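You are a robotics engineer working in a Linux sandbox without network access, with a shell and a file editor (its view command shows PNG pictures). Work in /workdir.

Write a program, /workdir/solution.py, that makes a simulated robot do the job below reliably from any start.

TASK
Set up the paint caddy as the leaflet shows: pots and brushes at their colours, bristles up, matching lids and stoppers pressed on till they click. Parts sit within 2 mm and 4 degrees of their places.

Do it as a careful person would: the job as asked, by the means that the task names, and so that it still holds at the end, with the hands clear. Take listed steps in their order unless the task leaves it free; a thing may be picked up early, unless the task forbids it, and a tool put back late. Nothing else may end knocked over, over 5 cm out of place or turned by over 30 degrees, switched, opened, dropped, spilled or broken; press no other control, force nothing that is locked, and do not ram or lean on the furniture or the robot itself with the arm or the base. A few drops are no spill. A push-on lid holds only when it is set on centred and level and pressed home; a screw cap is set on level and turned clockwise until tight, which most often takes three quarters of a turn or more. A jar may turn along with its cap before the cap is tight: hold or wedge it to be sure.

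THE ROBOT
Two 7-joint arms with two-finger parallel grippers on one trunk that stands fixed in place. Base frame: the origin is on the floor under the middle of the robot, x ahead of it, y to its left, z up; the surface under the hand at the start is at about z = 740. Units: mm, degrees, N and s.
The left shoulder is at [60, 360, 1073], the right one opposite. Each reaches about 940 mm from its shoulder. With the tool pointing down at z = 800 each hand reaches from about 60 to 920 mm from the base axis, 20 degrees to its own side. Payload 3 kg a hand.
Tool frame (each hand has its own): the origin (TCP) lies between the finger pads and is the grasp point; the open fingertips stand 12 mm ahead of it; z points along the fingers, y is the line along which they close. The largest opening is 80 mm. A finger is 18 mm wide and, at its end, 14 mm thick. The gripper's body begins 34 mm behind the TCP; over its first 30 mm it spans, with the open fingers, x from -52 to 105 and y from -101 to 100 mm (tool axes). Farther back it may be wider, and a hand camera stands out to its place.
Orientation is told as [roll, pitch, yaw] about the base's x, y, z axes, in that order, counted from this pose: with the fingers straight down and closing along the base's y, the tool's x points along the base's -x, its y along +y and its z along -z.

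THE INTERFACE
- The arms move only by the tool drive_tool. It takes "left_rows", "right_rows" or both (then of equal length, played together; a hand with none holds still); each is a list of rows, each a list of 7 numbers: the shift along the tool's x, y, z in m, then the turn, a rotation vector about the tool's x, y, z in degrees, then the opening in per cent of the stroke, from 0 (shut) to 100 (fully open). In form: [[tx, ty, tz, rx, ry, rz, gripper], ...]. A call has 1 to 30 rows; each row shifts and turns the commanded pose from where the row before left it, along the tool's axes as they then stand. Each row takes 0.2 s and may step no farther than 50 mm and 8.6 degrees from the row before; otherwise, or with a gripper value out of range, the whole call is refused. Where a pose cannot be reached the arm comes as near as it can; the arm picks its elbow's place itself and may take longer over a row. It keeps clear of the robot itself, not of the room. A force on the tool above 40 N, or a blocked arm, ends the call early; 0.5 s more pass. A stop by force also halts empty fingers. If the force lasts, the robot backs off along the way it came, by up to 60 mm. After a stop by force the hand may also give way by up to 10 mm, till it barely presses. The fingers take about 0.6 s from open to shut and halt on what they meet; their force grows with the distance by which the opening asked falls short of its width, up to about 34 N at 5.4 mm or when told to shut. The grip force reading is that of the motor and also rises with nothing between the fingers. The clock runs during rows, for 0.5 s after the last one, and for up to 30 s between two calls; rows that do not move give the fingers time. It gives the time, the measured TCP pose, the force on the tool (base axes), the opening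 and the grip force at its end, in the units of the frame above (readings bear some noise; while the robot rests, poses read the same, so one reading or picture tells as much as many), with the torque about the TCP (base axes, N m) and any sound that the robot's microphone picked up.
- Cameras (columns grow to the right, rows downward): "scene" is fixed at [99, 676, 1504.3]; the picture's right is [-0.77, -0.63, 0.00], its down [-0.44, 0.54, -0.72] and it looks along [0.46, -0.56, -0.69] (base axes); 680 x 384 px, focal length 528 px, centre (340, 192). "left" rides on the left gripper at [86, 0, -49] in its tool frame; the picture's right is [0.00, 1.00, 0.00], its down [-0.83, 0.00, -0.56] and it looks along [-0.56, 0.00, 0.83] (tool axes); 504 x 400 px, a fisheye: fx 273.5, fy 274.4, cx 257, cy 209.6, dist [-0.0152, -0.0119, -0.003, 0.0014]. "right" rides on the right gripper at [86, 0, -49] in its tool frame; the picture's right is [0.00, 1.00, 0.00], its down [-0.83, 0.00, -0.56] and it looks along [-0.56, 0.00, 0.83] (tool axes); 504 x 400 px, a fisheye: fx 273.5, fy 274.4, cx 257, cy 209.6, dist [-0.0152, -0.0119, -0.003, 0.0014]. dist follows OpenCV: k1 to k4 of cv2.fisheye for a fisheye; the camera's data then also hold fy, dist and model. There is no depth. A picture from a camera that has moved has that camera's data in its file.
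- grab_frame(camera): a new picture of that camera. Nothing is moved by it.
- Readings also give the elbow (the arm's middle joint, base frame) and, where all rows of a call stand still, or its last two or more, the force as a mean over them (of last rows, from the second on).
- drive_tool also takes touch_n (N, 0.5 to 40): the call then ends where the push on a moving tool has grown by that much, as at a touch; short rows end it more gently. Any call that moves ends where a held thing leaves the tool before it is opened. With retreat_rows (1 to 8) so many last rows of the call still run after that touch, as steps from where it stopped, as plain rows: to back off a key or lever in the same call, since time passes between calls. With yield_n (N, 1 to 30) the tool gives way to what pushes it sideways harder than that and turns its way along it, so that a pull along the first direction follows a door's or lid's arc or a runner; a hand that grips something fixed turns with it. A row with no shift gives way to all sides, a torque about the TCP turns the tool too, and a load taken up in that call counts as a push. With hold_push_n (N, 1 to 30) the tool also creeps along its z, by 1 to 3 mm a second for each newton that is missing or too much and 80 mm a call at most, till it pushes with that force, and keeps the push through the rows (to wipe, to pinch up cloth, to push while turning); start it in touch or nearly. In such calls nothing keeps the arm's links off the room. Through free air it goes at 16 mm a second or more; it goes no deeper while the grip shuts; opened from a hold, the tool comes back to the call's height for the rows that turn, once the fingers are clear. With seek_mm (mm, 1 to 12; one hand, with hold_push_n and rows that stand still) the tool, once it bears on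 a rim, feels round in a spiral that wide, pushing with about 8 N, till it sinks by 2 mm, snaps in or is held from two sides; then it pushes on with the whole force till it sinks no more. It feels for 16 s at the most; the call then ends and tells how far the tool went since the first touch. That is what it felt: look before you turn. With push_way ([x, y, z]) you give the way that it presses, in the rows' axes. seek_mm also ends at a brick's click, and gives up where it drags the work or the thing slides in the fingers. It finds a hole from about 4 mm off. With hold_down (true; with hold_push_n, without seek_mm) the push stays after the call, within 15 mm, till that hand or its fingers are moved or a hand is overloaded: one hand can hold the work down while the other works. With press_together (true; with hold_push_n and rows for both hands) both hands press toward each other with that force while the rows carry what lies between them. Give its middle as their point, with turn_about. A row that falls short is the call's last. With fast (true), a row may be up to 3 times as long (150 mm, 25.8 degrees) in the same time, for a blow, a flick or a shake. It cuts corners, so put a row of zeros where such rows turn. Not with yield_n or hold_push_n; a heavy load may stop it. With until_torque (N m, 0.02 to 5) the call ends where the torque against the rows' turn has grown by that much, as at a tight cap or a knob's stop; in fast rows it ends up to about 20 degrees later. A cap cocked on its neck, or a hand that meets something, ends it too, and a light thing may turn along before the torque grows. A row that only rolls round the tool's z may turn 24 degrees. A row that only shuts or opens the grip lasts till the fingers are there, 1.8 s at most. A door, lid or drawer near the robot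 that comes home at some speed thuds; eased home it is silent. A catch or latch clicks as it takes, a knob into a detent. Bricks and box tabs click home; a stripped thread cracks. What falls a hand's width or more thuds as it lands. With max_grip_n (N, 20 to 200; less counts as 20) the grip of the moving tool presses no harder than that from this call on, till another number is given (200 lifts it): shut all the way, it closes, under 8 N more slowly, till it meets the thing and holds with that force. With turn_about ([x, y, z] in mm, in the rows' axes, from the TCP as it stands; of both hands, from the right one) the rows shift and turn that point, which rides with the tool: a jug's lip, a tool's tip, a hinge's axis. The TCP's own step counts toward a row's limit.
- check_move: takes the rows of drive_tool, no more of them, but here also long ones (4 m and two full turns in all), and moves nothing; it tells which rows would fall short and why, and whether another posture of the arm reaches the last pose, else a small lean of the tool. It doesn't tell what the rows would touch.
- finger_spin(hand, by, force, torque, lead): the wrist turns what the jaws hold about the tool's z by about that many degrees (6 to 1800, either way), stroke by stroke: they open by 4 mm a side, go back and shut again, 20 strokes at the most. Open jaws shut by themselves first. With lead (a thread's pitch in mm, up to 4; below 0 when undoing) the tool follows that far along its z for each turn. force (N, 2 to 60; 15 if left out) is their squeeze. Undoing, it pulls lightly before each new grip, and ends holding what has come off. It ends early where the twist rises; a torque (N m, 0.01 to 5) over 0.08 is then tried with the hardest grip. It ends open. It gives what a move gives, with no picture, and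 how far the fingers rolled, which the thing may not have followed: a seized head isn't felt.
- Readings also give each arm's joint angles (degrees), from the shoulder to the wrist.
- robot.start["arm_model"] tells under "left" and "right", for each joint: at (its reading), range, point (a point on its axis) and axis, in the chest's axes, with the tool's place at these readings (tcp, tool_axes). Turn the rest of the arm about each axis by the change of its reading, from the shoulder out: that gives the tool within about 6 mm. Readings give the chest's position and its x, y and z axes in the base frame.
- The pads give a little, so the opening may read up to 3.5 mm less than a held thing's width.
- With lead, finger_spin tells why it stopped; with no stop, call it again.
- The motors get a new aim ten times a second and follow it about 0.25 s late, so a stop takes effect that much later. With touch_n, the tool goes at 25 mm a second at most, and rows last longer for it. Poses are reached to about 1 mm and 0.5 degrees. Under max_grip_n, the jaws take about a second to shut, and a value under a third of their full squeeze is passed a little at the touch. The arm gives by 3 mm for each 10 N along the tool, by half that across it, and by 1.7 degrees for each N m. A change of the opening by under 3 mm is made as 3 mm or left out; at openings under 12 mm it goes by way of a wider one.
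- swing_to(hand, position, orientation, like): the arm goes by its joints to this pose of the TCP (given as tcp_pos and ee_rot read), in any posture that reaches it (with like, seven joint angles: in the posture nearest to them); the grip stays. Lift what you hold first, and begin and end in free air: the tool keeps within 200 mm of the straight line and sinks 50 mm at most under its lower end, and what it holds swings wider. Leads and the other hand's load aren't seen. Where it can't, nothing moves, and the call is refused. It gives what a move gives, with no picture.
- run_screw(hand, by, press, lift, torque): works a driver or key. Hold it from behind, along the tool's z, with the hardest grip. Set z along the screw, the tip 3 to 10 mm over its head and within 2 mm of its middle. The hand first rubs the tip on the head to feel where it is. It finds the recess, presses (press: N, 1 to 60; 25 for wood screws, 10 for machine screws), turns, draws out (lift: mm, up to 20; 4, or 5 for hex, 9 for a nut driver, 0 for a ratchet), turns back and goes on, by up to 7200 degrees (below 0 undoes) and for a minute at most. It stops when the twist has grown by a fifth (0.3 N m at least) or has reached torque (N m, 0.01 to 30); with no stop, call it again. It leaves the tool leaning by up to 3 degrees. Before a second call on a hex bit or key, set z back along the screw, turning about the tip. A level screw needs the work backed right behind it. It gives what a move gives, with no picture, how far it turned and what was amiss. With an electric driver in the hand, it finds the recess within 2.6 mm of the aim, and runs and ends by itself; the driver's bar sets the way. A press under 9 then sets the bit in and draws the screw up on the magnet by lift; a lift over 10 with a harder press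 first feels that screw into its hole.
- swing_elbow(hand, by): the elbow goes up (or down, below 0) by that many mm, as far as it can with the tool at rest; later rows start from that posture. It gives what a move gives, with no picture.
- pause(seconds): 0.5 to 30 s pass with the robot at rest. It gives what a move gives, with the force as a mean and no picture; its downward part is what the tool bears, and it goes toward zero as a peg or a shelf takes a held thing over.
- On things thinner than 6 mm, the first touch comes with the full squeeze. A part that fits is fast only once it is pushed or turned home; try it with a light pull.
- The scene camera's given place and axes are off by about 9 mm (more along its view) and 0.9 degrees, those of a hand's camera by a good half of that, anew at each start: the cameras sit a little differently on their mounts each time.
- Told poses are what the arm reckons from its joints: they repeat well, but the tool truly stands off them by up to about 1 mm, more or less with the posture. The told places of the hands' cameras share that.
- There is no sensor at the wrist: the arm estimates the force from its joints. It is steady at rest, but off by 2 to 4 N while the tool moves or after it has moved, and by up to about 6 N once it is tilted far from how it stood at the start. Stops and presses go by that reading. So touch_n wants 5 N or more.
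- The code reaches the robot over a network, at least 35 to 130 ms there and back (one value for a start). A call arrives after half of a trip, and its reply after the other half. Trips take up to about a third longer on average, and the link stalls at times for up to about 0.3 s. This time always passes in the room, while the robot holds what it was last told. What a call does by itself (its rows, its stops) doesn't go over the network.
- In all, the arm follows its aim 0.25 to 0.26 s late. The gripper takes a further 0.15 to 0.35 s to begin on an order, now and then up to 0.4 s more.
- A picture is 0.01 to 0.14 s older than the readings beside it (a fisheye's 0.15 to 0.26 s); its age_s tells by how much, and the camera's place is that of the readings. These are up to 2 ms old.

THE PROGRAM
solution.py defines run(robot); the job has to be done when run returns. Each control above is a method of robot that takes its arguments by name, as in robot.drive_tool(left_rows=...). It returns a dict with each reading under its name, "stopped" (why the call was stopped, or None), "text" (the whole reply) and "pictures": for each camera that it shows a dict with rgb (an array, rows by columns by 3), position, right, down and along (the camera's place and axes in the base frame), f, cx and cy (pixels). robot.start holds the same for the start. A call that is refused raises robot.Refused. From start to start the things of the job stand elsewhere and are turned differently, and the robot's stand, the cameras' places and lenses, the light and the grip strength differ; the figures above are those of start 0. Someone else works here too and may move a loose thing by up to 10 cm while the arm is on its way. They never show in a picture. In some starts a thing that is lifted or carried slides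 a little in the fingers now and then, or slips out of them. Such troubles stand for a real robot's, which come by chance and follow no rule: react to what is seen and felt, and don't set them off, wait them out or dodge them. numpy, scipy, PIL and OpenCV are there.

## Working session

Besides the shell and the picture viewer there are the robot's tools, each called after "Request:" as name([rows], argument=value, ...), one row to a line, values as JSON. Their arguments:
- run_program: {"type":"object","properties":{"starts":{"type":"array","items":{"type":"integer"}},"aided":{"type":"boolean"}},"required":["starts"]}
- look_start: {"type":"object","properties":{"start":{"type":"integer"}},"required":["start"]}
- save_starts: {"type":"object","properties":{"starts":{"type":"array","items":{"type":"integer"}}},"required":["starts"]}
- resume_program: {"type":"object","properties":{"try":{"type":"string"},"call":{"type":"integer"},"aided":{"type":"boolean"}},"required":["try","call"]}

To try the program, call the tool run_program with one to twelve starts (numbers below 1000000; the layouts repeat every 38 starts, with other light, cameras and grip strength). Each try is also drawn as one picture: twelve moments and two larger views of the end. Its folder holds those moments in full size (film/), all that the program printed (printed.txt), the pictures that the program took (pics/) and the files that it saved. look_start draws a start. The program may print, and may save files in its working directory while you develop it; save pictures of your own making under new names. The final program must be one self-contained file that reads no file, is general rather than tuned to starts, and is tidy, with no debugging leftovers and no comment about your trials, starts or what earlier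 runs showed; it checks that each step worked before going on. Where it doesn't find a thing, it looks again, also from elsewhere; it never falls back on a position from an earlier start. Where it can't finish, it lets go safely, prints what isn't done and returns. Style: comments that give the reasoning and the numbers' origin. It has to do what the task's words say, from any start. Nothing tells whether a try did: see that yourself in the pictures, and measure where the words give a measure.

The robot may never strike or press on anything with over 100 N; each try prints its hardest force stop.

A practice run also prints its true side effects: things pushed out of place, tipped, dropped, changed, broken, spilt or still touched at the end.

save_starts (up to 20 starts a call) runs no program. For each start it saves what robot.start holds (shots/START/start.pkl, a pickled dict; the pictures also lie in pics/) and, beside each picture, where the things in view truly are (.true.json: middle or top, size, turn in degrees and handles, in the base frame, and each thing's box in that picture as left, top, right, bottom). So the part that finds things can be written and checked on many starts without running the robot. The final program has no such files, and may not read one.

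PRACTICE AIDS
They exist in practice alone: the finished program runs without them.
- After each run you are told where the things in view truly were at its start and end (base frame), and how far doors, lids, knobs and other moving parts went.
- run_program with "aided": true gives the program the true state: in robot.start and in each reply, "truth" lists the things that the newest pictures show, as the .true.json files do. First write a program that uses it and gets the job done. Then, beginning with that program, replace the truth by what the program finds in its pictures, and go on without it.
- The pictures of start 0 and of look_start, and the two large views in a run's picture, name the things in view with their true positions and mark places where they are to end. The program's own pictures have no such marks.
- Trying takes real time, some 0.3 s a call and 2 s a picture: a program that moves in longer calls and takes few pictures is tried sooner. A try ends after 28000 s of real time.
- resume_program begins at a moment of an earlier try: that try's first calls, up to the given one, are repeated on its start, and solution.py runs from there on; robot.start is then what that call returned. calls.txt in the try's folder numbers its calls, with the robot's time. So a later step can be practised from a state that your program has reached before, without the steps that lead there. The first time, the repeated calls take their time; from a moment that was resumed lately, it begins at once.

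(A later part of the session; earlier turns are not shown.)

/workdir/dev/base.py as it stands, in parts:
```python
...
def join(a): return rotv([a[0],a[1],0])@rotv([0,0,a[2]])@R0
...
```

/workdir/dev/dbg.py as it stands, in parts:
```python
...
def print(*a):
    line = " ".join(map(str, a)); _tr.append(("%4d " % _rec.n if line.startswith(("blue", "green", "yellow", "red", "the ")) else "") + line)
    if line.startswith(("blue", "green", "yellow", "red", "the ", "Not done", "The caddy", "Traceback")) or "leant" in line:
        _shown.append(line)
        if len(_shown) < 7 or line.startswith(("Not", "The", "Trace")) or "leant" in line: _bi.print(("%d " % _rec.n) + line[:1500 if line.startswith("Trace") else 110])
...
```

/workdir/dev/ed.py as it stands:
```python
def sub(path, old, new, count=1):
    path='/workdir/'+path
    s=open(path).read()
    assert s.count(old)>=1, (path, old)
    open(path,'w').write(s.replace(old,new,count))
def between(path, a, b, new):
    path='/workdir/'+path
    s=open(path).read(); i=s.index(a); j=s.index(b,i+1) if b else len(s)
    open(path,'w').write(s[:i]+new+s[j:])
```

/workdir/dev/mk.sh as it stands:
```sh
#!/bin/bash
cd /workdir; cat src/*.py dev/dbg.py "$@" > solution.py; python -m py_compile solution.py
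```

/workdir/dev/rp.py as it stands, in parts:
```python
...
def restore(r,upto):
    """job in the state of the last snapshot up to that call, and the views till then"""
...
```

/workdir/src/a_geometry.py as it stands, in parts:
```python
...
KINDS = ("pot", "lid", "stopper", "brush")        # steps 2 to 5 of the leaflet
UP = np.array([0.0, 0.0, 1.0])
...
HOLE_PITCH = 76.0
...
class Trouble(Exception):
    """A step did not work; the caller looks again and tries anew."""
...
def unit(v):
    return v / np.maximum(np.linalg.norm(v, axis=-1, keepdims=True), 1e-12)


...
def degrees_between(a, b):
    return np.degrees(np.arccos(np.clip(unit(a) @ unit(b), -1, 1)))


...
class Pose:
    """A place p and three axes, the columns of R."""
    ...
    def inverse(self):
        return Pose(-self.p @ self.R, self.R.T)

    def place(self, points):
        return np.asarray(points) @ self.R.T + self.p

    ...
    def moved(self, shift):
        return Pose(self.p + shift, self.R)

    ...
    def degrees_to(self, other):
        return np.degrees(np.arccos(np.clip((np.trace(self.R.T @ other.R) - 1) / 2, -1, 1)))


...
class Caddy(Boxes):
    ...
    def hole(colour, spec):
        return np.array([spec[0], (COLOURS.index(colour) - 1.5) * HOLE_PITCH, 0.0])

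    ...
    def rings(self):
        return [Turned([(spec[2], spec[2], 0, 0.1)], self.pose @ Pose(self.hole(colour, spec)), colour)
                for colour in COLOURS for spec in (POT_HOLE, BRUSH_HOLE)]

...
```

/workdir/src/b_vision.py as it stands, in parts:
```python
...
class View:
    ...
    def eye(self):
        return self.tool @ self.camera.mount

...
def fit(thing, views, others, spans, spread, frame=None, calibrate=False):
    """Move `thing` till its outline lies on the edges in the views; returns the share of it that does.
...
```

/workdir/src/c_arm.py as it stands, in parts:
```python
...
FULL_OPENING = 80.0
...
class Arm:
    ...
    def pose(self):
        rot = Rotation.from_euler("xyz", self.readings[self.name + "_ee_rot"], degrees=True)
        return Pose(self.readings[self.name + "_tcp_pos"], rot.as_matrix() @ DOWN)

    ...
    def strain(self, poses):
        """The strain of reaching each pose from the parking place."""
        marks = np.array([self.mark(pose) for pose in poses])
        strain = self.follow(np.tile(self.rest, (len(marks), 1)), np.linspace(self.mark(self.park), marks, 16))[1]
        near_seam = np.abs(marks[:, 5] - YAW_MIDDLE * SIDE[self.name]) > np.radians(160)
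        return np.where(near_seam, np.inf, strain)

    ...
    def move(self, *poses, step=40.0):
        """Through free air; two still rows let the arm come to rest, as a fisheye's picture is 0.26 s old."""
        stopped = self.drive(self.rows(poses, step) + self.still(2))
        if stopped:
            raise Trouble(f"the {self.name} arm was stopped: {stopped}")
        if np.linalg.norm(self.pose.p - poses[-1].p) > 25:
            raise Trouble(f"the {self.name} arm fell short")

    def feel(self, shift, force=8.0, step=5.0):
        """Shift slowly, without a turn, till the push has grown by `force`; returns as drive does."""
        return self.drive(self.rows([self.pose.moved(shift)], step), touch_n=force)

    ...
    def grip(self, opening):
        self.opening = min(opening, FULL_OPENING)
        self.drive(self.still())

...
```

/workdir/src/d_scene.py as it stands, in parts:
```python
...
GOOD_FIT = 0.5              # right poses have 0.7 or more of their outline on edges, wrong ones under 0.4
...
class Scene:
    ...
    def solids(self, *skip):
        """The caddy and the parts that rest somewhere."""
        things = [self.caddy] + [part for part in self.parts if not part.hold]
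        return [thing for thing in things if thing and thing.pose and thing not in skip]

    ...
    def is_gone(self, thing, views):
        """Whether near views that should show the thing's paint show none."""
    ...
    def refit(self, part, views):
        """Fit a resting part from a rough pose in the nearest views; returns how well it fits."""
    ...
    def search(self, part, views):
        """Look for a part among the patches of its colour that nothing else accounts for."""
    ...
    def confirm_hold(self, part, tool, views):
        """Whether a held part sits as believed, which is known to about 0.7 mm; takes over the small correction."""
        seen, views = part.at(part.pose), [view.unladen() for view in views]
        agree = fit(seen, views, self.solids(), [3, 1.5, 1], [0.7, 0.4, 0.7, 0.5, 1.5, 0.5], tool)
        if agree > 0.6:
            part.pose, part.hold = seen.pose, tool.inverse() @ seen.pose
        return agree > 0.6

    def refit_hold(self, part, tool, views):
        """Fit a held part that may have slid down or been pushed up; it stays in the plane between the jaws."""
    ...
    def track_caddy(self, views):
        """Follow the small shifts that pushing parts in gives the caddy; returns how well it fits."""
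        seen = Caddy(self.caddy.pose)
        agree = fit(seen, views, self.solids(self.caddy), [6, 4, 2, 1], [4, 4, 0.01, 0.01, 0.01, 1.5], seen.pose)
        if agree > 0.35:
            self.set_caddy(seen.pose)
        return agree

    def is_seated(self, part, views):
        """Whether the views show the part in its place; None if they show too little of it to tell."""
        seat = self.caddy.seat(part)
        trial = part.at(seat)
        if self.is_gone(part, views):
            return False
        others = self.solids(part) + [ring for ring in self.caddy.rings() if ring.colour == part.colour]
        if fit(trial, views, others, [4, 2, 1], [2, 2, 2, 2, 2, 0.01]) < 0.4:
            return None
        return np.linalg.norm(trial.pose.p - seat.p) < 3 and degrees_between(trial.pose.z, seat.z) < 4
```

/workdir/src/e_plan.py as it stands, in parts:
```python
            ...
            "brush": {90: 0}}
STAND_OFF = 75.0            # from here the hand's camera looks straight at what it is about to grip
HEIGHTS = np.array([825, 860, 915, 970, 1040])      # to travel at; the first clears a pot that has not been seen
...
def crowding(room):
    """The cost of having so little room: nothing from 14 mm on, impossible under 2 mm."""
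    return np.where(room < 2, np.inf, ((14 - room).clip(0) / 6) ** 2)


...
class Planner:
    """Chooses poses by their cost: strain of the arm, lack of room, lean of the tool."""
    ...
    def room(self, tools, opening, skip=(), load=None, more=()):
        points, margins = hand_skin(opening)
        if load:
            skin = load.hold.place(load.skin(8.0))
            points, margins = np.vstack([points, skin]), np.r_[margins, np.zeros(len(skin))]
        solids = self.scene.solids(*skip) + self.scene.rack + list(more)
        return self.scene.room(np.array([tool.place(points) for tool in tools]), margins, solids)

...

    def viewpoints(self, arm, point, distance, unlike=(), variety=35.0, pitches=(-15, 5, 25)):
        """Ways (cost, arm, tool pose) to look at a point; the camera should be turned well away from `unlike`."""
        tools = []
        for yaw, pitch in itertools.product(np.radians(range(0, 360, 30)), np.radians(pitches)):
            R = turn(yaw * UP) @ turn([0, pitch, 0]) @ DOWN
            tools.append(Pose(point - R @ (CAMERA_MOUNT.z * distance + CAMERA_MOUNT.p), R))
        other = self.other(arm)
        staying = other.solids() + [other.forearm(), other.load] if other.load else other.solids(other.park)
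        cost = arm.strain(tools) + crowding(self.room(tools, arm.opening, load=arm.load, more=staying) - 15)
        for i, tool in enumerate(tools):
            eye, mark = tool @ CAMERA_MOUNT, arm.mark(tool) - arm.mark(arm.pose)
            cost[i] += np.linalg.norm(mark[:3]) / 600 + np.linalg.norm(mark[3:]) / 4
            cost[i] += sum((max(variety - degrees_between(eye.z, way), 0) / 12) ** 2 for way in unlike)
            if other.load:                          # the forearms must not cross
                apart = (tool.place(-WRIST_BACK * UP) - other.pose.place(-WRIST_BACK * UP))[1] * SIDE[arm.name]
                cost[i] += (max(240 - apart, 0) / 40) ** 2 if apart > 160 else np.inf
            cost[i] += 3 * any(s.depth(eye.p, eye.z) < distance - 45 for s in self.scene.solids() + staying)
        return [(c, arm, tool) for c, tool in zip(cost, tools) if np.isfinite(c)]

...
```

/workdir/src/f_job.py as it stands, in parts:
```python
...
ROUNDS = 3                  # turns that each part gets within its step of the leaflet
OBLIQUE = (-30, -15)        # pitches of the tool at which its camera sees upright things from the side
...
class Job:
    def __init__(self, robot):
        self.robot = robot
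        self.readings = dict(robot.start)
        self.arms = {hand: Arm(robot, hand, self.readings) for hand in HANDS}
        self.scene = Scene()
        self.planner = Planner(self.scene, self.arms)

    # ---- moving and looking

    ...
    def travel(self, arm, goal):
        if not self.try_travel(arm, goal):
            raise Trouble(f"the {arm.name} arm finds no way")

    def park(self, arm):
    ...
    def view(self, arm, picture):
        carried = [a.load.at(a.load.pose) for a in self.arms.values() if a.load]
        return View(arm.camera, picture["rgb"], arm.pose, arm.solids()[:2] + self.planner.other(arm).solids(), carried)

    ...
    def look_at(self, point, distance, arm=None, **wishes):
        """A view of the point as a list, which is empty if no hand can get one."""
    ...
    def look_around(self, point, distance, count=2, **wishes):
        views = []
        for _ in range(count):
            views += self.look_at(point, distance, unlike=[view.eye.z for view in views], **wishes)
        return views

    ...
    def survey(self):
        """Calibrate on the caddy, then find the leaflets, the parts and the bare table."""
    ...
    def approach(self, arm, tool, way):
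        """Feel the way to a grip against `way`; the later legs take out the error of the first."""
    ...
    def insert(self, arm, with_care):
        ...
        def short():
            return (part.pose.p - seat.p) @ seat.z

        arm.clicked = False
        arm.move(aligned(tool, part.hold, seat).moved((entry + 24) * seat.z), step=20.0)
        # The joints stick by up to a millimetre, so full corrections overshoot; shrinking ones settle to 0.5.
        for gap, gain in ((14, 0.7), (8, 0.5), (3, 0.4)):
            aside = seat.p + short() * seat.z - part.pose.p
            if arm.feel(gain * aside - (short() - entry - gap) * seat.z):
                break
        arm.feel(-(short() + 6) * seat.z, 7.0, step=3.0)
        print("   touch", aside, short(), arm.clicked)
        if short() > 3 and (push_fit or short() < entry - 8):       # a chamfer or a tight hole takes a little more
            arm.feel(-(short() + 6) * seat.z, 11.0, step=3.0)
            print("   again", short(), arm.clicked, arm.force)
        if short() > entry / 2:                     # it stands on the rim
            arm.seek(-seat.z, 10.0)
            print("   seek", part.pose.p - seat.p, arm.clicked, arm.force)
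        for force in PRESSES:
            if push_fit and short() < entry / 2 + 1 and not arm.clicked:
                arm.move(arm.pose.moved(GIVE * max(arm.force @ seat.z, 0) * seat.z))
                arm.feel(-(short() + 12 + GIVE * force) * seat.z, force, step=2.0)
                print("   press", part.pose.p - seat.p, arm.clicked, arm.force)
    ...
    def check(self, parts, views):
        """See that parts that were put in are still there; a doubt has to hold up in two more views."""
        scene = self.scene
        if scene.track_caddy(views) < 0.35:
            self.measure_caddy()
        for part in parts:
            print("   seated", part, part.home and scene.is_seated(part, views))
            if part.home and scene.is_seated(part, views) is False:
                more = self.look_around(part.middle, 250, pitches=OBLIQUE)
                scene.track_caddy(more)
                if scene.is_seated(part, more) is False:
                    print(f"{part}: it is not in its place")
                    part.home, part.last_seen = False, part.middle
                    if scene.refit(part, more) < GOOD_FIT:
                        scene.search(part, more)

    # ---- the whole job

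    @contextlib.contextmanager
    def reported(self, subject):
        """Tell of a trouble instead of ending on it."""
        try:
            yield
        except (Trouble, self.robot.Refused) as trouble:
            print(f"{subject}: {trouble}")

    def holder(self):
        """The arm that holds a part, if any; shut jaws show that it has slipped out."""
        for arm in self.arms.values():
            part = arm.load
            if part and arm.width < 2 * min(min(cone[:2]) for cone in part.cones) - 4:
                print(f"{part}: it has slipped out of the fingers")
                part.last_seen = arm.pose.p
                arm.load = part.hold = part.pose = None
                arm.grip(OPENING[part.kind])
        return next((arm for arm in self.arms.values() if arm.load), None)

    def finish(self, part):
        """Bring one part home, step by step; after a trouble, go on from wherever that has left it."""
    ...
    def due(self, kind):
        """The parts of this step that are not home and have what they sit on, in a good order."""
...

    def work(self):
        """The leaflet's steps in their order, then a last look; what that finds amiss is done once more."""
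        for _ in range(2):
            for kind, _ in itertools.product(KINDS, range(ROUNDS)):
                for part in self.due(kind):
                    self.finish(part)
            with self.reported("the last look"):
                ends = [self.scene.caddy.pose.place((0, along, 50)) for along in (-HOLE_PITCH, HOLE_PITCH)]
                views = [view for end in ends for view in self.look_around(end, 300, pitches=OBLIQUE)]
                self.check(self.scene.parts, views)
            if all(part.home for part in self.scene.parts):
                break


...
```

View /workdir/v/a.png

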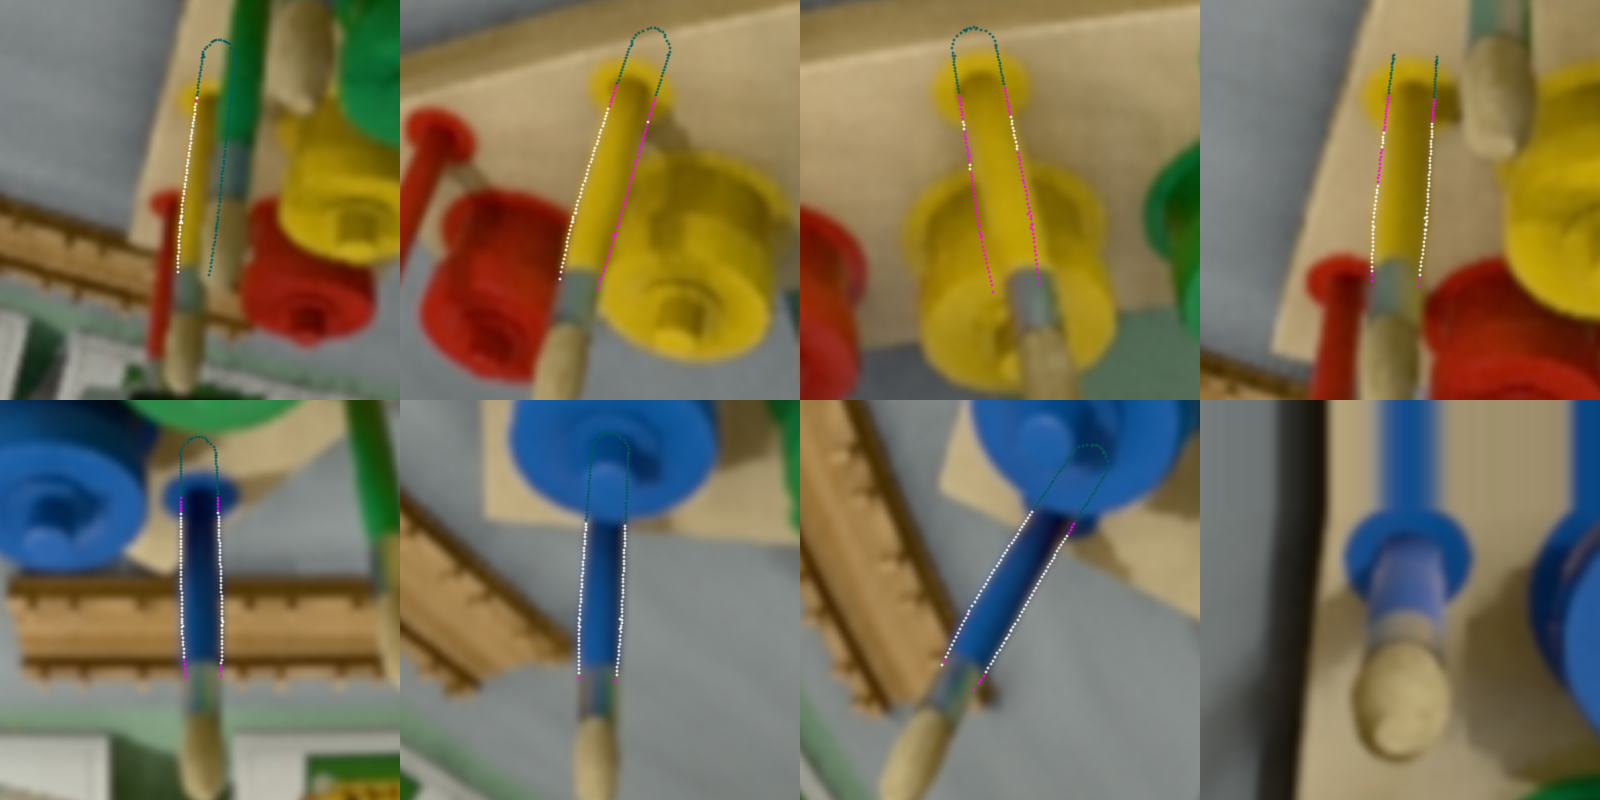

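```bash
cd /workdir; cat > /tmp/e.py <<'E'
exec(open('/workdir/dev/ed.py').read())
sub('src/d_scene.py','''        agree = fit(seen, views, self.solids(), [3, 1.5, 1], [0.7, 0.4, 0.7, 0.5, 1.5, 0.5], tool)
        if agree > 0.6:
            part.pose, part.hold = seen.pose, tool.inverse() @ seen.pose
        return agree > 0.6
''','''        agree = fit(seen, views, self.solids(), [3, 1.5, 1], [0.7, 0.4, 0.7, 0.5, 1.5, 0.5], tool)
        if agree < 0.6 or np.linalg.norm(seen.middle - part.middle) > 2 or seen.pose.degrees_to(part.pose) > 2:
            return False
        part.pose, part.hold = seen.pose, tool.inverse() @ seen.pose
        return True
''')
between('src/d_scene.py','    def is_seated(self',None,'''    def seen_at_seat(self, part, views):
        """The part as the views show it near its place; None if they show too little of it to tell."""
        seat = self.caddy.seat(part)
        seen = part.at(seat)
        others = self.solids(part) + [ring for ring in self.caddy.rings() if ring.colour == part.colour]
        # A brush's foot is caught in its hole, and the rest of it can only lean.
        spread, frame = ([0.5, 0.5, 2, 3, 3, 0.01], seat) if part.kind == "brush" else ([2, 2, 2, 2, 2, 0.01], None)
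        return seen if fit(seen, views, others, [5, 3, 2, 1], spread, frame) >= 0.4 else None

    def is_amiss(self, part, views):
        """Whether the views show that the part is not in its place; the limits allow for the fit's own error."""
        if self.is_gone(part, views):
            return True
        seen = self.seen_at_seat(part, views)
        return bool(seen) and (np.linalg.norm(seen.pose.p - part.pose.p) > 3.5
                               or degrees_between(seen.pose.z, part.pose.z) > 5)

    def leaning(self, views):
        """The brushes whose middle stands off its place by nearly the 2 mm allowed, and the way of each."""
        ways = {}
        for brush in self.parts:
            seen = brush.kind == "brush" and brush.home and self.seen_at_seat(brush, views)
            if seen and np.linalg.norm((seen.middle - brush.middle)[:2]) > 1.7:
                ways[brush] = seen.pose.z
        return ways
''')
sub('src/e_plan.py','''    def viewpoints(self''','''    def strokes(self, brush, way):
        """Ways (cost, arm, tool pose) to lay the side of the shut fingers against a seated brush, from `way`."""
        down = -brush.pose.z
        at = brush.pose.place(STROKE_AT * UP) + (5.6 + 9) * way                 # ferrule, and half a finger
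        tools = [Pose(at, np.stack([x, np.cross(down, x), down], 1)) for x in (way, -way)]
        cost = crowding(self.room([tool.moved(STROKE * way) for tool in tools], 0.0, [brush]))
        return [(c, arm, tool) for arm in self.arms.values()
                for c, tool in zip(cost + arm.strain(tools), tools) if np.isfinite(c)]

    def viewpoints(self''')
sub('src/e_plan.py','''STAND_OFF = 75.0 ''','''# The TCP's height on a brush for stroking it upright, at which the hand clears the other brushes' tips, and
# how far aside the stroke begins: a leaning brush stands out by 6 mm there.
STROKE_AT, STROKE = 123.0, 13.0
STAND_OFF = 75.0 ''')
sub('src/f_job.py','''        arm.feel(-(short() + 6) * seat.z, 7.0, step=3.0)
        print("   touch", aside, short(), arm.clicked)
        if short() > 3 and (push_fit or short() < entry - 8):       # a chamfer or a tight hole takes a little more
            arm.feel(-(short() + 6) * seat.z, 11.0, step=3.0)
''','''        # A brush is not pushed against its hole's floor: that rocks a caddy which lies across the mat's edge.
        beyond = -1 if part.kind == "brush" else 6
        arm.feel(-(short() + beyond) * seat.z, 7.0, step=3.0)
        print("   touch", aside, short(), arm.clicked)
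        if short() > 3 and (push_fit or short() < entry - 8):       # a chamfer or a tight hole takes a little more
            arm.feel(-(short() + beyond) * seat.z, 11.0, step=3.0)
''')
between('src/f_job.py','        for part in parts:\n            print("   seated"','    # ---- the whole job','''        for part in parts:
            if part.home and scene.is_amiss(part, views):
                print("   doubt", part)
                more = self.look_around(part.middle, 250, pitches=OBLIQUE)
                scene.track_caddy(more)
                if scene.is_amiss(part, more):
                    print(f"{part}: it is not in its place")
                    part.home, part.last_seen = False, part.middle
                    if scene.refit(part, more) < GOOD_FIT:
                        scene.search(part, more)

    def straighten(self, brush, lean):
        """Stroke a brush that leans toward `lean` upright with the side of the shut fingers.

        It has 3 degrees of play in its hole, and on a slope it leans on the lower rim. Pushed on to the upper
        rim, 4.5 mm past upright, it levers its foot to the lower wall, and then rests along the hole.
        """
        axis = brush.pose.z
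        way = unit(np.cross(axis, np.cross(lean * (1, 1, 0), axis)))
        past = np.clip(4.5 * degrees_between(axis, UP) - 3, 0, 4.5)             # none on a level caddy
        strokes = self.planner.strokes(brush, way)
        if not strokes:
            raise Trouble("no hand can get beside it")
        _, arm, tool = min(strokes, key=lambda stroke: stroke[0])
        beside = tool.moved(STROKE * way)
        arm.grip(0)
        self.travel(arm, beside.moved(STAND_OFF * axis))
        self.approach(arm, beside, axis)
        arm.move(tool.moved(-past * way), step=1.5)
        arm.move(tool.moved(7 * way), step=1.5)     # slowly, so that it follows the finger and does not rock
        arm.move(beside.moved(STAND_OFF * axis), step=15.0)

''')
between('src/f_job.py','    def work(self):',None,'''    def last_look(self):
        """Check all parts from four sides, and stand leaning brushes up; returns those that still lean."""
        scene, caddy = self.scene, self.scene.caddy
        # A lean is seen only to about 1 mm, so on a sloping caddy every brush gets a stroke.
        leaning = {part: caddy.pose.z for part in scene.parts
                   if part.kind == "brush" and part.home and degrees_between(caddy.pose.z, UP) > 1}
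        for _ in range(ROUNDS):
            for brush, lean in leaning.items():
                with self.reported(brush):
                    self.straighten(brush, lean)
            for arm in self.arms.values():
                arm.grip(FULL_OPENING)
            views = []
            for along in (-HOLE_PITCH, -HOLE_PITCH, HOLE_PITCH, HOLE_PITCH):
                views += self.look_at(caddy.pose.place((0, along, 50)), 300, variety=50.0, pitches=OBLIQUE,
                                      unlike=[view.eye.z for view in views[-2:]])
            self.check(scene.parts, views)
            leaning = scene.leaning(views)
            print("   leaning", [str(b) for b in leaning])
            if not leaning:
                break
        return list(leaning)

    def work(self):
        """The leaflet's steps in their order, then a last look; what that finds amiss is done once more."""
        for _ in range(2):
            for kind, _ in itertools.product(KINDS, range(ROUNDS)):
                for part in self.due(kind):
                    self.finish(part)
            with self.reported("the last look"):
                self.leaning = self.last_look()
            if all(part.home for part in self.scene.parts):
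                break


def run(robot):
    job = Job(robot)
    with job.reported("the job"):
        job.survey()
        job.work()
    for arm in job.arms.values():
        with job.reported(f"the {arm.name} arm"):
            job.park(arm)
    undone = [str(part) for part in job.scene.parts if not part.home] + [f"{brush} leans" for brush in job.leaning]
    print("Not done: " + ", ".join(undone) if undone else "The caddy is set up.")
''')
sub('src/f_job.py','''        self.planner = Planner(self.scene, self.arms)
''','''        self.planner = Planner(self.scene, self.arms)
        self.leaning = []                           # brushes that are in their holes, but not upright
''')
E
python /tmp/e.py; dev/mk.sh; cd dev; cat > t25.py <<'E'
from rp import *
for r in ('018_start17','018_start26','019_start34','019_start32','018_start22','019_start35','019_start36'):
    job,V,log=restore(r,10**6); s=job.scene
    vs=[V[k] for k in list(V)[-4:]]; s.track_caddy(vs)
    print(r,[str(p) for p in s.parts if s.is_amiss(p,vs)],[str(b) for b in s.leaning(vs)],end=' ')
    for b in s.parts[12:]:
        ax=b.pose.z; way=unit(np.cross(ax,np.cross(ax*(1,1,0)+[1e-3,0,0],ax)))
        st=job.planner.strokes(b,way); print([(round(float(c),1),a.name[0]) for c,a,t in sorted(st,key=lambda x:x[0])[:2]],end=' ')
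    print()
E
python t25.py
```

```text
018_start17 [] ['blue brush'] [(0.0, 'r'), (0.0, 'r')] [(0.0, 'l'), (0.0, 'l')] [(0.0, 'l'), (0.0, 'l')] [(0.0, 'l'), (0.0, 'l')] 
018_start26 [] ['red brush'] [(0.0, 'l'), (0.0, 'l')] [(0.0, 'l'), (0.0, 'l')] [(0.0, 'r'), (0.0, 'r')] [(0.0, 'r'), (0.0, 'r')] 
019_start34 [] ['green brush', 'yellow brush', 'red brush'] [(0.0, 'l'), (0.0, 'l')] [(0.0, 'l'), (0.0, 'l')] [(0.0, 'r'), (0.0, 'r')] [(0.0, 'r'), (0.0, 'r')] 
019_start32 [] ['green brush'] [(0.0, 'l'), (0.0, 'l')] [(0.0, 'l'), (0.0, 'l')] [(0.0, 'l'), (0.0, 'l')] [(0.0, 'r'), (0.0, 'r')] 
018_start22 [] [] [(0.7, 'l'), (0.7, 'l')] [(0.7, 'l'), (0.7, 'l')] [(0.7, 'r'), (0.7, 'r')] [(0.0, 'r'), (0.0, 'r')] 
019_start35 [] [] [(0.0, 'r'), (0.0, 'r')] [(0.4, 'r'), (0.4, 'r')] [(0.4, 'r'), (0.4, 'r')] [(0.4, 'l'), (0.4, 'r')] 
019_start36 [] [] [(0.7, 'l'), (0.7, 'r')] [(0.7, 'l'), (1.2, 'l')] [(0.7, 'l')] [(0.0, 'l')] 
```

```bash
cd /workdir && wc -l src/*.py && cat dev/mk.sh && cat src/f_job.py
```

```text
  312 src/a_geometry.py
  286 src/b_vision.py
  167 src/c_arm.py
  252 src/d_scene.py
  259 src/e_plan.py
  483 src/f_job.py
 1759 total
#!/bin/bash
cd /workdir; cat src/*.py dev/dbg.py "$@" > solution.py; python -m py_compile solution.py


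# --------------------------------------------------------------------------------------------------- job

TRIES = 4                   # troubles with one part before the next one has its turn
STEPS = 16                  # steps in one such turn; a part takes two to five when all goes well
ROUNDS = 3                  # turns that each part gets within its step of the leaflet
OBLIQUE = (-30, -15)        # pitches of the tool at which its camera sees upright things from the side
PRESSES = (28.0, 36.0)      # push fits take up to about 25 N; the robot stops by itself at 40


class Job:
    def __init__(self, robot):
        self.robot = robot
        self.readings = dict(robot.start)
        self.arms = {hand: Arm(robot, hand, self.readings) for hand in HANDS}
        self.scene = Scene()
        self.planner = Planner(self.scene, self.arms)
        self.leaning = []                           # brushes that are in their holes, but not upright

    # ---- moving and looking

    def try_travel(self, arm, goal):
        """Through free air to a pose, if there is a way; the other arm makes room unless it holds out a part."""
        other = self.planner.other(arm)
        if not other.load:
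            self.park(other)
        path = self.planner.path(arm, goal)
        if path is None:
            self.park(arm)
            path = self.planner.path(arm, goal)
        if path:
            arm.move(*path)
        return bool(path)

    def travel(self, arm, goal):
        if not self.try_travel(arm, goal):
            raise Trouble(f"the {arm.name} arm finds no way")

    def park(self, arm):
        if np.linalg.norm(arm.pose.p - arm.park.p) > 30:
            path = self.planner.path(arm, arm.park)
            if path is None:                        # high over everything, the joints may go their own way
                arm.move(arm.pose.moved(max(1060 - arm.pose.p[2], 0) * UP))
            else:
                arm.move(*path)
        arm.reset_posture()

    def view(self, arm, picture):
        carried = [a.load.at(a.load.pose) for a in self.arms.values() if a.load]
        return View(arm.camera, picture["rgb"], arm.pose, arm.solids()[:2] + self.planner.other(arm).solids(), carried)

    def look(self, arm):
        return self.view(arm, self.robot.grab_frame(camera=arm.name)["pictures"][arm.name])

    def look_at(self, point, distance, arm=None, **wishes):
        """A view of the point as a list, which is empty if no hand can get one."""
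        arms = [arm] if arm else [a for a in self.arms.values() if a.load] or self.arms.values()
        options = [option for a in arms for option in self.planner.viewpoints(a, point, distance, **wishes)]
        for _, arm, tool in sorted(options, key=lambda option: option[0])[:4]:
            if self.try_travel(arm, tool):
                return [self.look(arm)]
        return []

    def look_around(self, point, distance, count=2, **wishes):
        views = []
        for _ in range(count):
            views += self.look_at(point, distance, unlike=[view.eye.z for view in views], **wishes)
        return views

    def sweep(self, around):
        """Pairs of views of `around`, and then of the whole table, the nearest spots first."""
        spots = [(x, y, MAT_Z) for x in (350, 560, 760) for y in (-400, -170, 60, 290, 520)]
        for spot in sorted(np.array([(*around[:2], MAT_Z)] + spots), key=lambda s: np.linalg.norm(s - around)):
            yield self.look_around(spot, 320)

    # ---- finding things

    def find_caddy(self, views, around):
        for views in itertools.chain([views], self.sweep(around)):
            matches = [search_caddy(view, MAT_Z + CADDY_SIZE[2]) for view in views]
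            score, pose = max(matches, key=lambda match: match[0], default=(0, None))
            if score > 0.27:                        # the rings score 0.3 and more, other patterns under 0.25
                return pose
        raise Trouble("the caddy is nowhere to be seen")

    def measure_caddy(self):
        """Find the caddy anew after it has been moved."""
        scene = self.scene
        views = self.look_around(scene.caddy.pose.p, 280, 3)
        guesses = itertools.chain([scene.caddy.pose], (search_caddy(view, scene.caddy.pose.p[2])[1] for view in views))
        before = scene.caddy.pose
        for guess in guesses:
            scene.set_caddy(guess)
            for spans in ([10, 8, 6], [4, 2, 1]):
                seen = Caddy(scene.caddy.pose)
                agree = fit(seen, views, scene.solids(scene.caddy), spans, [15, 15, 4, 3, 3, 5])
                scene.set_caddy(seen.pose)
            if agree > GOOD_FIT:
                scene.notice_changes(views)
                return
        scene.set_caddy(before)
        raise Trouble("the caddy cannot be made out")

    def calibrate(self, views):
        """Find the caddy and fit it and both cameras' mounts to views from all round; returns those views."""
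        scene = self.scene
        between_hands = np.mean([arm.pose.p for arm in self.arms.values()], 0)
        caddy = scene.caddy = Caddy(self.find_caddy(views, between_hands))
        # Till they are measured, the leaflets are taken to stand right behind the caddy.
        scene.leaflet_x = caddy.pose.place(caddy.skin(400))[:, 0].max() + 20
        views = []
        for arm in self.arms.values():
            # A camera's shift and turn on its mount only come apart if the views differ in way and distance.
            for along, distance in ((0, 300), (60, 230), (-60, 230), (0, 210), (-80, 260), (80, 260)):
                unlike = [view.eye.z for view in views if view.camera is arm.camera]
                views += self.look_at(caddy.pose.place((0, along, 0)), distance, arm, unlike=unlike, variety=45.0)
                if len(views) == 1:
                    caddy.pose = self.find_caddy(views, caddy.pose.p)
        for spans in ([10, 8, 6], [4, 3], [2, 1.5, 1]):
            fit(caddy, views, [], spans, [20, 20, 5, 3, 3, 5], calibrate=True)
        return views

    def survey(self):
        """Calibrate on the caddy, then find the leaflets, the parts and the bare table."""
        scene = self.scene
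        first = views = [self.view(arm, self.robot.start["pictures"][arm.name]) for arm in self.arms.values()]
        for _ in range(3):                          # the views disagree if the caddy was moved between them
            views = self.calibrate(views[-2:])
            if sum(scene.confirms(scene.caddy, view) for view in views) >= max(len(views) - 1, 8):
                break
            for arm in self.arms.values():
                arm.camera.mount = CAMERA_MOUNT
        else:
            raise Trouble("the views of the caddy do not agree")
        scene.leaflet_x = search_leaflets(first + views, scene.leaflet_x - 20)
        for y, arm in ((-200, "right"), (-50, "right"), (200, "left"), (380, "left")):
            views += self.look_at(np.array([scene.leaflet_x - 130, y, MAT_Z]), 300, self.arms[arm])
        scene.notice_changes(first + views)
        scene.map_table(first + views)
        for part in scene.parts:                    # a part that has not been seen could be run into
            if part.pose is None:
                self.find(part)

    def find(self, part):
        for views in self.sweep(part.last_seen if part.last_seen is not None else self.scene.caddy.pose.p):
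            self.scene.notice_changes(views)
            self.scene.map_table(views)
            if part.pose:
                return True
        return False

    # ---- handling a part

    def close_on(self, arm, part):
        """Shut the jaws and check by their opening that they hold the part; returns how it sits in them."""
        arm.grip(0)
        hold = centred(arm.pose.inverse() @ part.pose)
        height = hold.local(PAD_MIDDLE * UP)[2]
        widths = [2 * r for r0, r1, h0, h1 in part.cones if h0 - 10 < height < h1 + 10 for r in (r0, r1)]
        if not min(widths) - 4 < arm.width < max(widths) + 2.5:             # the pads give by up to 3.5 mm
            arm.grip(OPENING[part.kind])
            arm.move(arm.pose.moved(-STAND_OFF * arm.pose.z), step=15.0)
            raise Trouble("the jaws did not meet it")
        return hold

    def approach(self, arm, tool, way):
        """Feel the way to a grip against `way`; the later legs take out the error of the first."""
        for back, gain in ((14, 1.0), (6, 0.6), (0, 0.4)):
            for force in (8.0, 12.0):               # the force reading drifts by some newtons, so ask twice
                error = tool.p + back * way - arm.pose.p
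                stopped = arm.feel(gain * error + (1 - gain) * (error @ way) * way, force, step=10.0)
                if not stopped:
                    break
            if stopped and np.linalg.norm(arm.pose.p - tool.p) > 4:
                arm.move(arm.pose.moved(STAND_OFF * way), step=15.0)
                raise Trouble("the fingers met something on their way")
        if stopped:
            arm.move(arm.pose.moved(1.0 * way))

    def take_up(self, part, may_relay):
        """Look at the part from two sides, grip it and lift it; returns the step that is to follow."""
        scene = self.scene
        plan = self.planner.pick(part, may_relay)
        if not plan:                                # perhaps it, or a neighbour, does not lie as it seemed to
            views = self.look_around(part.middle, 200, 3)
            scene.measure(part, views)
            scene.map_table(views)
            raise Trouble("no hand has the reach and the room for it")
        arm, grip, tool, step = plan
        if abs(arm.joints[2]) > 50:                 # the elbow has wandered far to one side
            self.park(arm)
        arm.grip(OPENING[part.kind])
        believed = part.at(part.pose)
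        above = tool.moved(STAND_OFF * way_up(part))
        views = self.look_at(part.middle, 200, arm, unlike=[(above @ CAMERA_MOUNT).z, -UP], variety=45.0)
        self.travel(arm, above)
        views.append(self.look(arm))
        scene.measure(part, views)
        if part.pose is None or np.linalg.norm(part.middle - believed.middle) > 15 \
                or degrees_between(part.pose.z, believed.pose.z) > 15:
            raise Trouble("it is not where it was")
        if scene.is_gone(scene.caddy, views[-1:]):
            self.measure_caddy()
            raise Trouble("the caddy has been moved")
        tool, way = aligned(tool, grip.hold, part.pose), way_up(part)
        if self.planner.room([tool], arm.opening, [part])[0] < 0:
            raise Trouble("there is less room round it than it seemed")
        arm.move(tool.moved(STAND_OFF * way))
        self.approach(arm, tool, way)
        part.hold, arm.load = self.close_on(arm, part), part
        part.placing = grip.placing
        arm.move(arm.pose.moved(35 * way), step=12.0)
        return step

    def let_go(self, arm, way):
        """Ease off, open, and draw back along `way`."""
        part = arm.load
        for _ in range(3):
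            if arm.force @ way > 7:
                arm.move(arm.pose.moved(GIVE * (arm.force @ way) * way))
        arm.load = part.hold = None
        arm.grip(OPENING[part.kind])
        arm.move(arm.pose.moved((STAND_OFF + 20) * way), step=15.0)

    def measure_hold(self, arm, views, with_care=False):
        """See how the part sits in the fingers, as it may have slid or swung; returns the views that tell.

        The hand's own camera can only bear out what is believed, as a slide runs much along its line of sight.
        A doubt is settled by the other hand's camera, from the side.
        """
        part, x = arm.load, arm.pose.R[:, 0]
        if with_care or not self.scene.confirm_hold(part, arm.pose, views):
            views = views + self.look_at(part.pose.place(part.painted[-1][3] / 2 * UP), 280, self.planner.other(arm),
                                         unlike=[x - UP, -x - UP, -part.pose.z], variety=50.0, pitches=OBLIQUE)
            if not self.scene.refit_hold(part, arm.pose, views):
                raise Trouble("it does not sit in the fingers as it should")
        return views

    def hand_over(self, giver, onward):
        """Pass the part to the other hand, which takes it by a grip that suits what is to follow."""
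        part, taker = giver.load, self.planner.other(giver)
        cost, grip, give, take = self.planner.meeting(giver, part, self.planner.takeovers(part, part.hold, onward))
        if np.isinf(cost):
            raise Trouble("the hands find no way to pass it")
        self.travel(giver, give)
        taker.grip(OPENING[part.kind])
        self.travel(taker, take.moved(-STAND_OFF * take.z))
        views = self.measure_hold(giver, [self.look(giver), self.look(taker)])
        take = aligned(take, grip.hold, part.pose)
        if len(views) > 2:                          # the taker has been away for a look
            self.travel(taker, take.moved(-STAND_OFF * take.z))
        taker.move(take.moved(-0.6 * STAND_OFF * take.z))
        self.approach(taker, take, -take.z)
        part.hold = self.close_on(taker, part)
        giver.load, taker.load, part.placing = None, part, grip.placing
        giver.grip(OPENING[part.kind])
        giver.move(giver.pose.moved(-STAND_OFF * giver.pose.z), step=20.0)
        self.park(giver)

    def set_down(self, arm):
        """Leave the part on a free spot of the table, where either hand can take it anew."""
        part, other = arm.load, self.planner.other(arm)
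        grip = Grip(part.hold, part.placing)
        _, tool = self.planner.set_downs(arm, part, [grip])[grip]
        if tool is None:                            # as with a brush that is held upright
            self.hand_over(arm, self.planner.set_downs(other, part, grips(part.kind)))
            return
        self.travel(arm, tool.moved(35 * UP))
        if not arm.feel(tool.p + 8 * UP - arm.pose.p, 6.0):
            arm.feel(-16 * UP, 6.0, step=1.2)       # the table is hard: any faster, and the touch is a knock
        self.let_go(arm, UP)

    def abandon(self, arm):
        """The last resort: lower the part as it is held, on a free spot if there is a way to one, and let go."""
        part, spot = arm.load, self.scene.free_spot(arm.load)
        with self.reported(part):
            if spot is not None:
                self.travel(arm, arm.pose.moved(spot + (part.extent + 60) * UP - part.middle))
        with self.reported(part):
            arm.feel((TABLE_Z - 5 - part.pose.place(part.skin())[:, 2].min()) * UP, 6.0)
            self.let_go(arm, UP)
        part.last_seen, part.pose, part.hold, arm.load = arm.pose.p, None, None, None
        arm.grip(FULL_OPENING)

    def hover(self, arm, with_care):
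        """Bring the part over its place and measure it and the caddy there; returns the tool's pose at the seat."""
        part, scene = arm.load, self.scene
        grip = Grip(part.hold, True)
        for last_try in (False, True):
            _, tool = self.planner.seatings(arm, part, [grip])[grip]
            if tool is None:
                raise Trouble("the hand cannot bring it to its place")
            self.travel(arm, tool.moved((ENTRY[part.kind] + HOVER[part.kind]) * scene.caddy.pose.z))
            # The hand's own camera sees an upright brush end-on, and cannot tell its swing from its slide.
            views = self.measure_hold(arm, [self.look(arm)], with_care or part.kind == "brush")
            self.park(self.planner.other(arm))
            if scene.track_caddy(views) > (0.35 if last_try else 0.6):
                return tool
            self.measure_caddy()
        raise Trouble("the caddy cannot be made out")

    def insert(self, arm, with_care):
        """Feel the part into its place; press a lid or a stopper till it clicks."""
        part, scene = arm.load, self.scene
        entry, push_fit = ENTRY[part.kind], part.kind in ("lid", "stopper")
        tool = self.hover(arm, with_care)
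        seat = scene.caddy.seat(part)

        def short():
            return (part.pose.p - seat.p) @ seat.z

        arm.clicked = False
        arm.move(aligned(tool, part.hold, seat).moved((entry + 24) * seat.z), step=20.0)
        # The joints stick by up to a millimetre, so full corrections overshoot; shrinking ones settle to 0.5.
        for gap, gain in ((14, 0.7), (8, 0.5), (3, 0.4)):
            aside = seat.p + short() * seat.z - part.pose.p
            if arm.feel(gain * aside - (short() - entry - gap) * seat.z):
                break
        # A brush is not pushed against its hole's floor: that rocks a caddy which lies across the mat's edge.
        beyond = -1 if part.kind == "brush" else 6
        arm.feel(-(short() + beyond) * seat.z, 7.0, step=3.0)
        print("   touch", aside, short(), arm.clicked)
        if short() > 3 and (push_fit or short() < entry - 8):       # a chamfer or a tight hole takes a little more
            arm.feel(-(short() + beyond) * seat.z, 11.0, step=3.0)
            print("   again", short(), arm.clicked, arm.force)
        if short() > entry / 2:                     # it stands on the rim
            arm.seek(-seat.z, 10.0)
            print("   seek", part.pose.p - seat.p, arm.clicked, arm.force)
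        for force in PRESSES:
            if push_fit and short() < entry / 2 + 1 and not arm.clicked:
                arm.move(arm.pose.moved(GIVE * max(arm.force @ seat.z, 0) * seat.z))
                arm.feel(-(short() + 12 + GIVE * force) * seat.z, force, step=2.0)
                print("   press", part.pose.p - seat.p, arm.clicked, arm.force)
        if not (arm.clicked if push_fit else short() < entry / 3):
            arm.move(arm.pose.moved((entry + 35) * seat.z), step=10.0)
            raise Trouble("it did not go home")
        self.let_go(arm, seat.z)
        part.home, part.pose = True, seat
        self.check([part], [self.look(arm)])

    def check(self, parts, views):
        """See that parts that were put in are still there; a doubt has to hold up in two more views."""
        scene = self.scene
        if scene.track_caddy(views) < 0.35:
            self.measure_caddy()
        for part in parts:
            if part.home and scene.is_amiss(part, views):
                print("   doubt", part)
                more = self.look_around(part.middle, 250, pitches=OBLIQUE)
                scene.track_caddy(more)
                if scene.is_amiss(part, more):
                    print(f"{part}: it is not in its place")
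                    part.home, part.last_seen = False, part.middle
                    if scene.refit(part, more) < GOOD_FIT:
                        scene.search(part, more)

    def straighten(self, brush, lean):
        """Stroke a brush that leans toward `lean` upright with the side of the shut fingers.

        It has 3 degrees of play in its hole, and on a slope it leans on the lower rim. Pushed on to the upper
        rim, 4.5 mm past upright, it levers its foot to the lower wall, and then rests along the hole.
        """
        axis = brush.pose.z
        way = unit(np.cross(axis, np.cross(lean * (1, 1, 0), axis)))
        past = np.clip(4.5 * degrees_between(axis, UP) - 3, 0, 4.5)             # none on a level caddy
        strokes = self.planner.strokes(brush, way)
        if not strokes:
            raise Trouble("no hand can get beside it")
        _, arm, tool = min(strokes, key=lambda stroke: stroke[0])
        beside = tool.moved(STROKE * way)
        arm.grip(0)
        self.travel(arm, beside.moved(STAND_OFF * axis))
        self.approach(arm, beside, axis)
        arm.move(tool.moved(-past * way), step=1.5)
        arm.move(tool.moved(7 * way), step=1.5)     # slowly, so that it follows the finger and does not rock
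        arm.move(beside.moved(STAND_OFF * axis), step=15.0)

    # ---- the whole job

    @contextlib.contextmanager
    def reported(self, subject):
        """Tell of a trouble instead of ending on it."""
        try:
            yield
        except (Trouble, self.robot.Refused) as trouble:
            print(f"{subject}: {trouble}")

    def holder(self):
        """The arm that holds a part, if any; shut jaws show that it has slipped out."""
        for arm in self.arms.values():
            part = arm.load
            if part and arm.width < 2 * min(min(cone[:2]) for cone in part.cones) - 4:
                print(f"{part}: it has slipped out of the fingers")
                part.last_seen = arm.pose.p
                arm.load = part.hold = part.pose = None
                arm.grip(OPENING[part.kind])
        return next((arm for arm in self.arms.values() if arm.load), None)

    def finish(self, part):
        """Bring one part home, step by step; after a trouble, go on from wherever that has left it."""
        troubles = relays = in_hand = 0
        step = None
        for _ in range(STEPS):
            arm = self.holder()
            if part.home or (in_hand >= TRIES if arm else troubles >= TRIES):
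                break
            try:
                if arm is None:
                    if part.pose is None and not self.find(part):
                        return print(f"{part}: it is nowhere to be seen")
                    part.last_seen, in_hand = part.middle, 0
                    step = self.take_up(part, may_relay=relays < 2)
                elif step == "relay" or in_hand >= 2:
                    relays += 1
                    self.set_down(arm)
                elif part.placing:
                    self.insert(arm, with_care=in_hand > 0)
                else:
                    self.hand_over(arm, self.planner.seatings(self.planner.other(arm), part, grips(part.kind)))
            except (Trouble, self.robot.Refused) as trouble:
                print(f"{part}: {trouble}")
                troubles, in_hand = troubles + 1, in_hand + 1
                self.readings.update(self.robot.pause(seconds=1.0))     # emptied jaws shut, a fallen part rests
        if self.holder():
            self.abandon(self.holder())

    def due(self, kind):
        """The parts of this step that are not home and have what they sit on, in a good order."""
        scene = self.scene
        base = {"lid": "pot", "stopper": "lid", "brush": None, "pot": None}[kind]
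        parts = [part for part in scene.parts
                 if part.kind == kind and not part.home and (not base or scene.part(base, part.colour).home)]
        if kind == "brush" and scene.rack:          # a standing brush would be in the way of a hand at the rack
            rack = np.mean([piece.middle for piece in scene.rack], 0)
            parts.sort(key=lambda part: -np.linalg.norm(scene.caddy.seat(part).p - rack))
        return parts

    def last_look(self):
        """Check all parts from four sides, and stand leaning brushes up; returns those that still lean."""
        scene, caddy = self.scene, self.scene.caddy
        # A lean is seen only to about 1 mm, so on a sloping caddy every brush gets a stroke.
        leaning = {part: caddy.pose.z for part in scene.parts
                   if part.kind == "brush" and part.home and degrees_between(caddy.pose.z, UP) > 1}
        for _ in range(ROUNDS):
            for brush, lean in leaning.items():
                with self.reported(brush):
                    self.straighten(brush, lean)
            for arm in self.arms.values():
                arm.grip(FULL_OPENING)
            views = []
            for along in (-HOLE_PITCH, -HOLE_PITCH, HOLE_PITCH, HOLE_PITCH):
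                views += self.look_at(caddy.pose.place((0, along, 50)), 300, variety=50.0, pitches=OBLIQUE,
                                      unlike=[view.eye.z for view in views[-2:]])
            self.check(scene.parts, views)
            leaning = scene.leaning(views)
            print("   leaning", [str(b) for b in leaning])
            if not leaning:
                break
        return list(leaning)

    def work(self):
        """The leaflet's steps in their order, then a last look; what that finds amiss is done once more."""
        for _ in range(2):
            for kind, _ in itertools.product(KINDS, range(ROUNDS)):
                for part in self.due(kind):
                    self.finish(part)
            with self.reported("the last look"):
                self.leaning = self.last_look()
            if all(part.home for part in self.scene.parts):
                break


def run(robot):
    job = Job(robot)
    with job.reported("the job"):
        job.survey()
        job.work()
    for arm in job.arms.values():
        with job.reported(f"the {arm.name} arm"):
            job.park(arm)
    undone = [str(part) for part in job.scene.parts if not part.home] + [f"{brush} leans" for brush in job.leaning]
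    print("Not done: " + ", ".join(undone) if undone else "The caddy is set up.")
```

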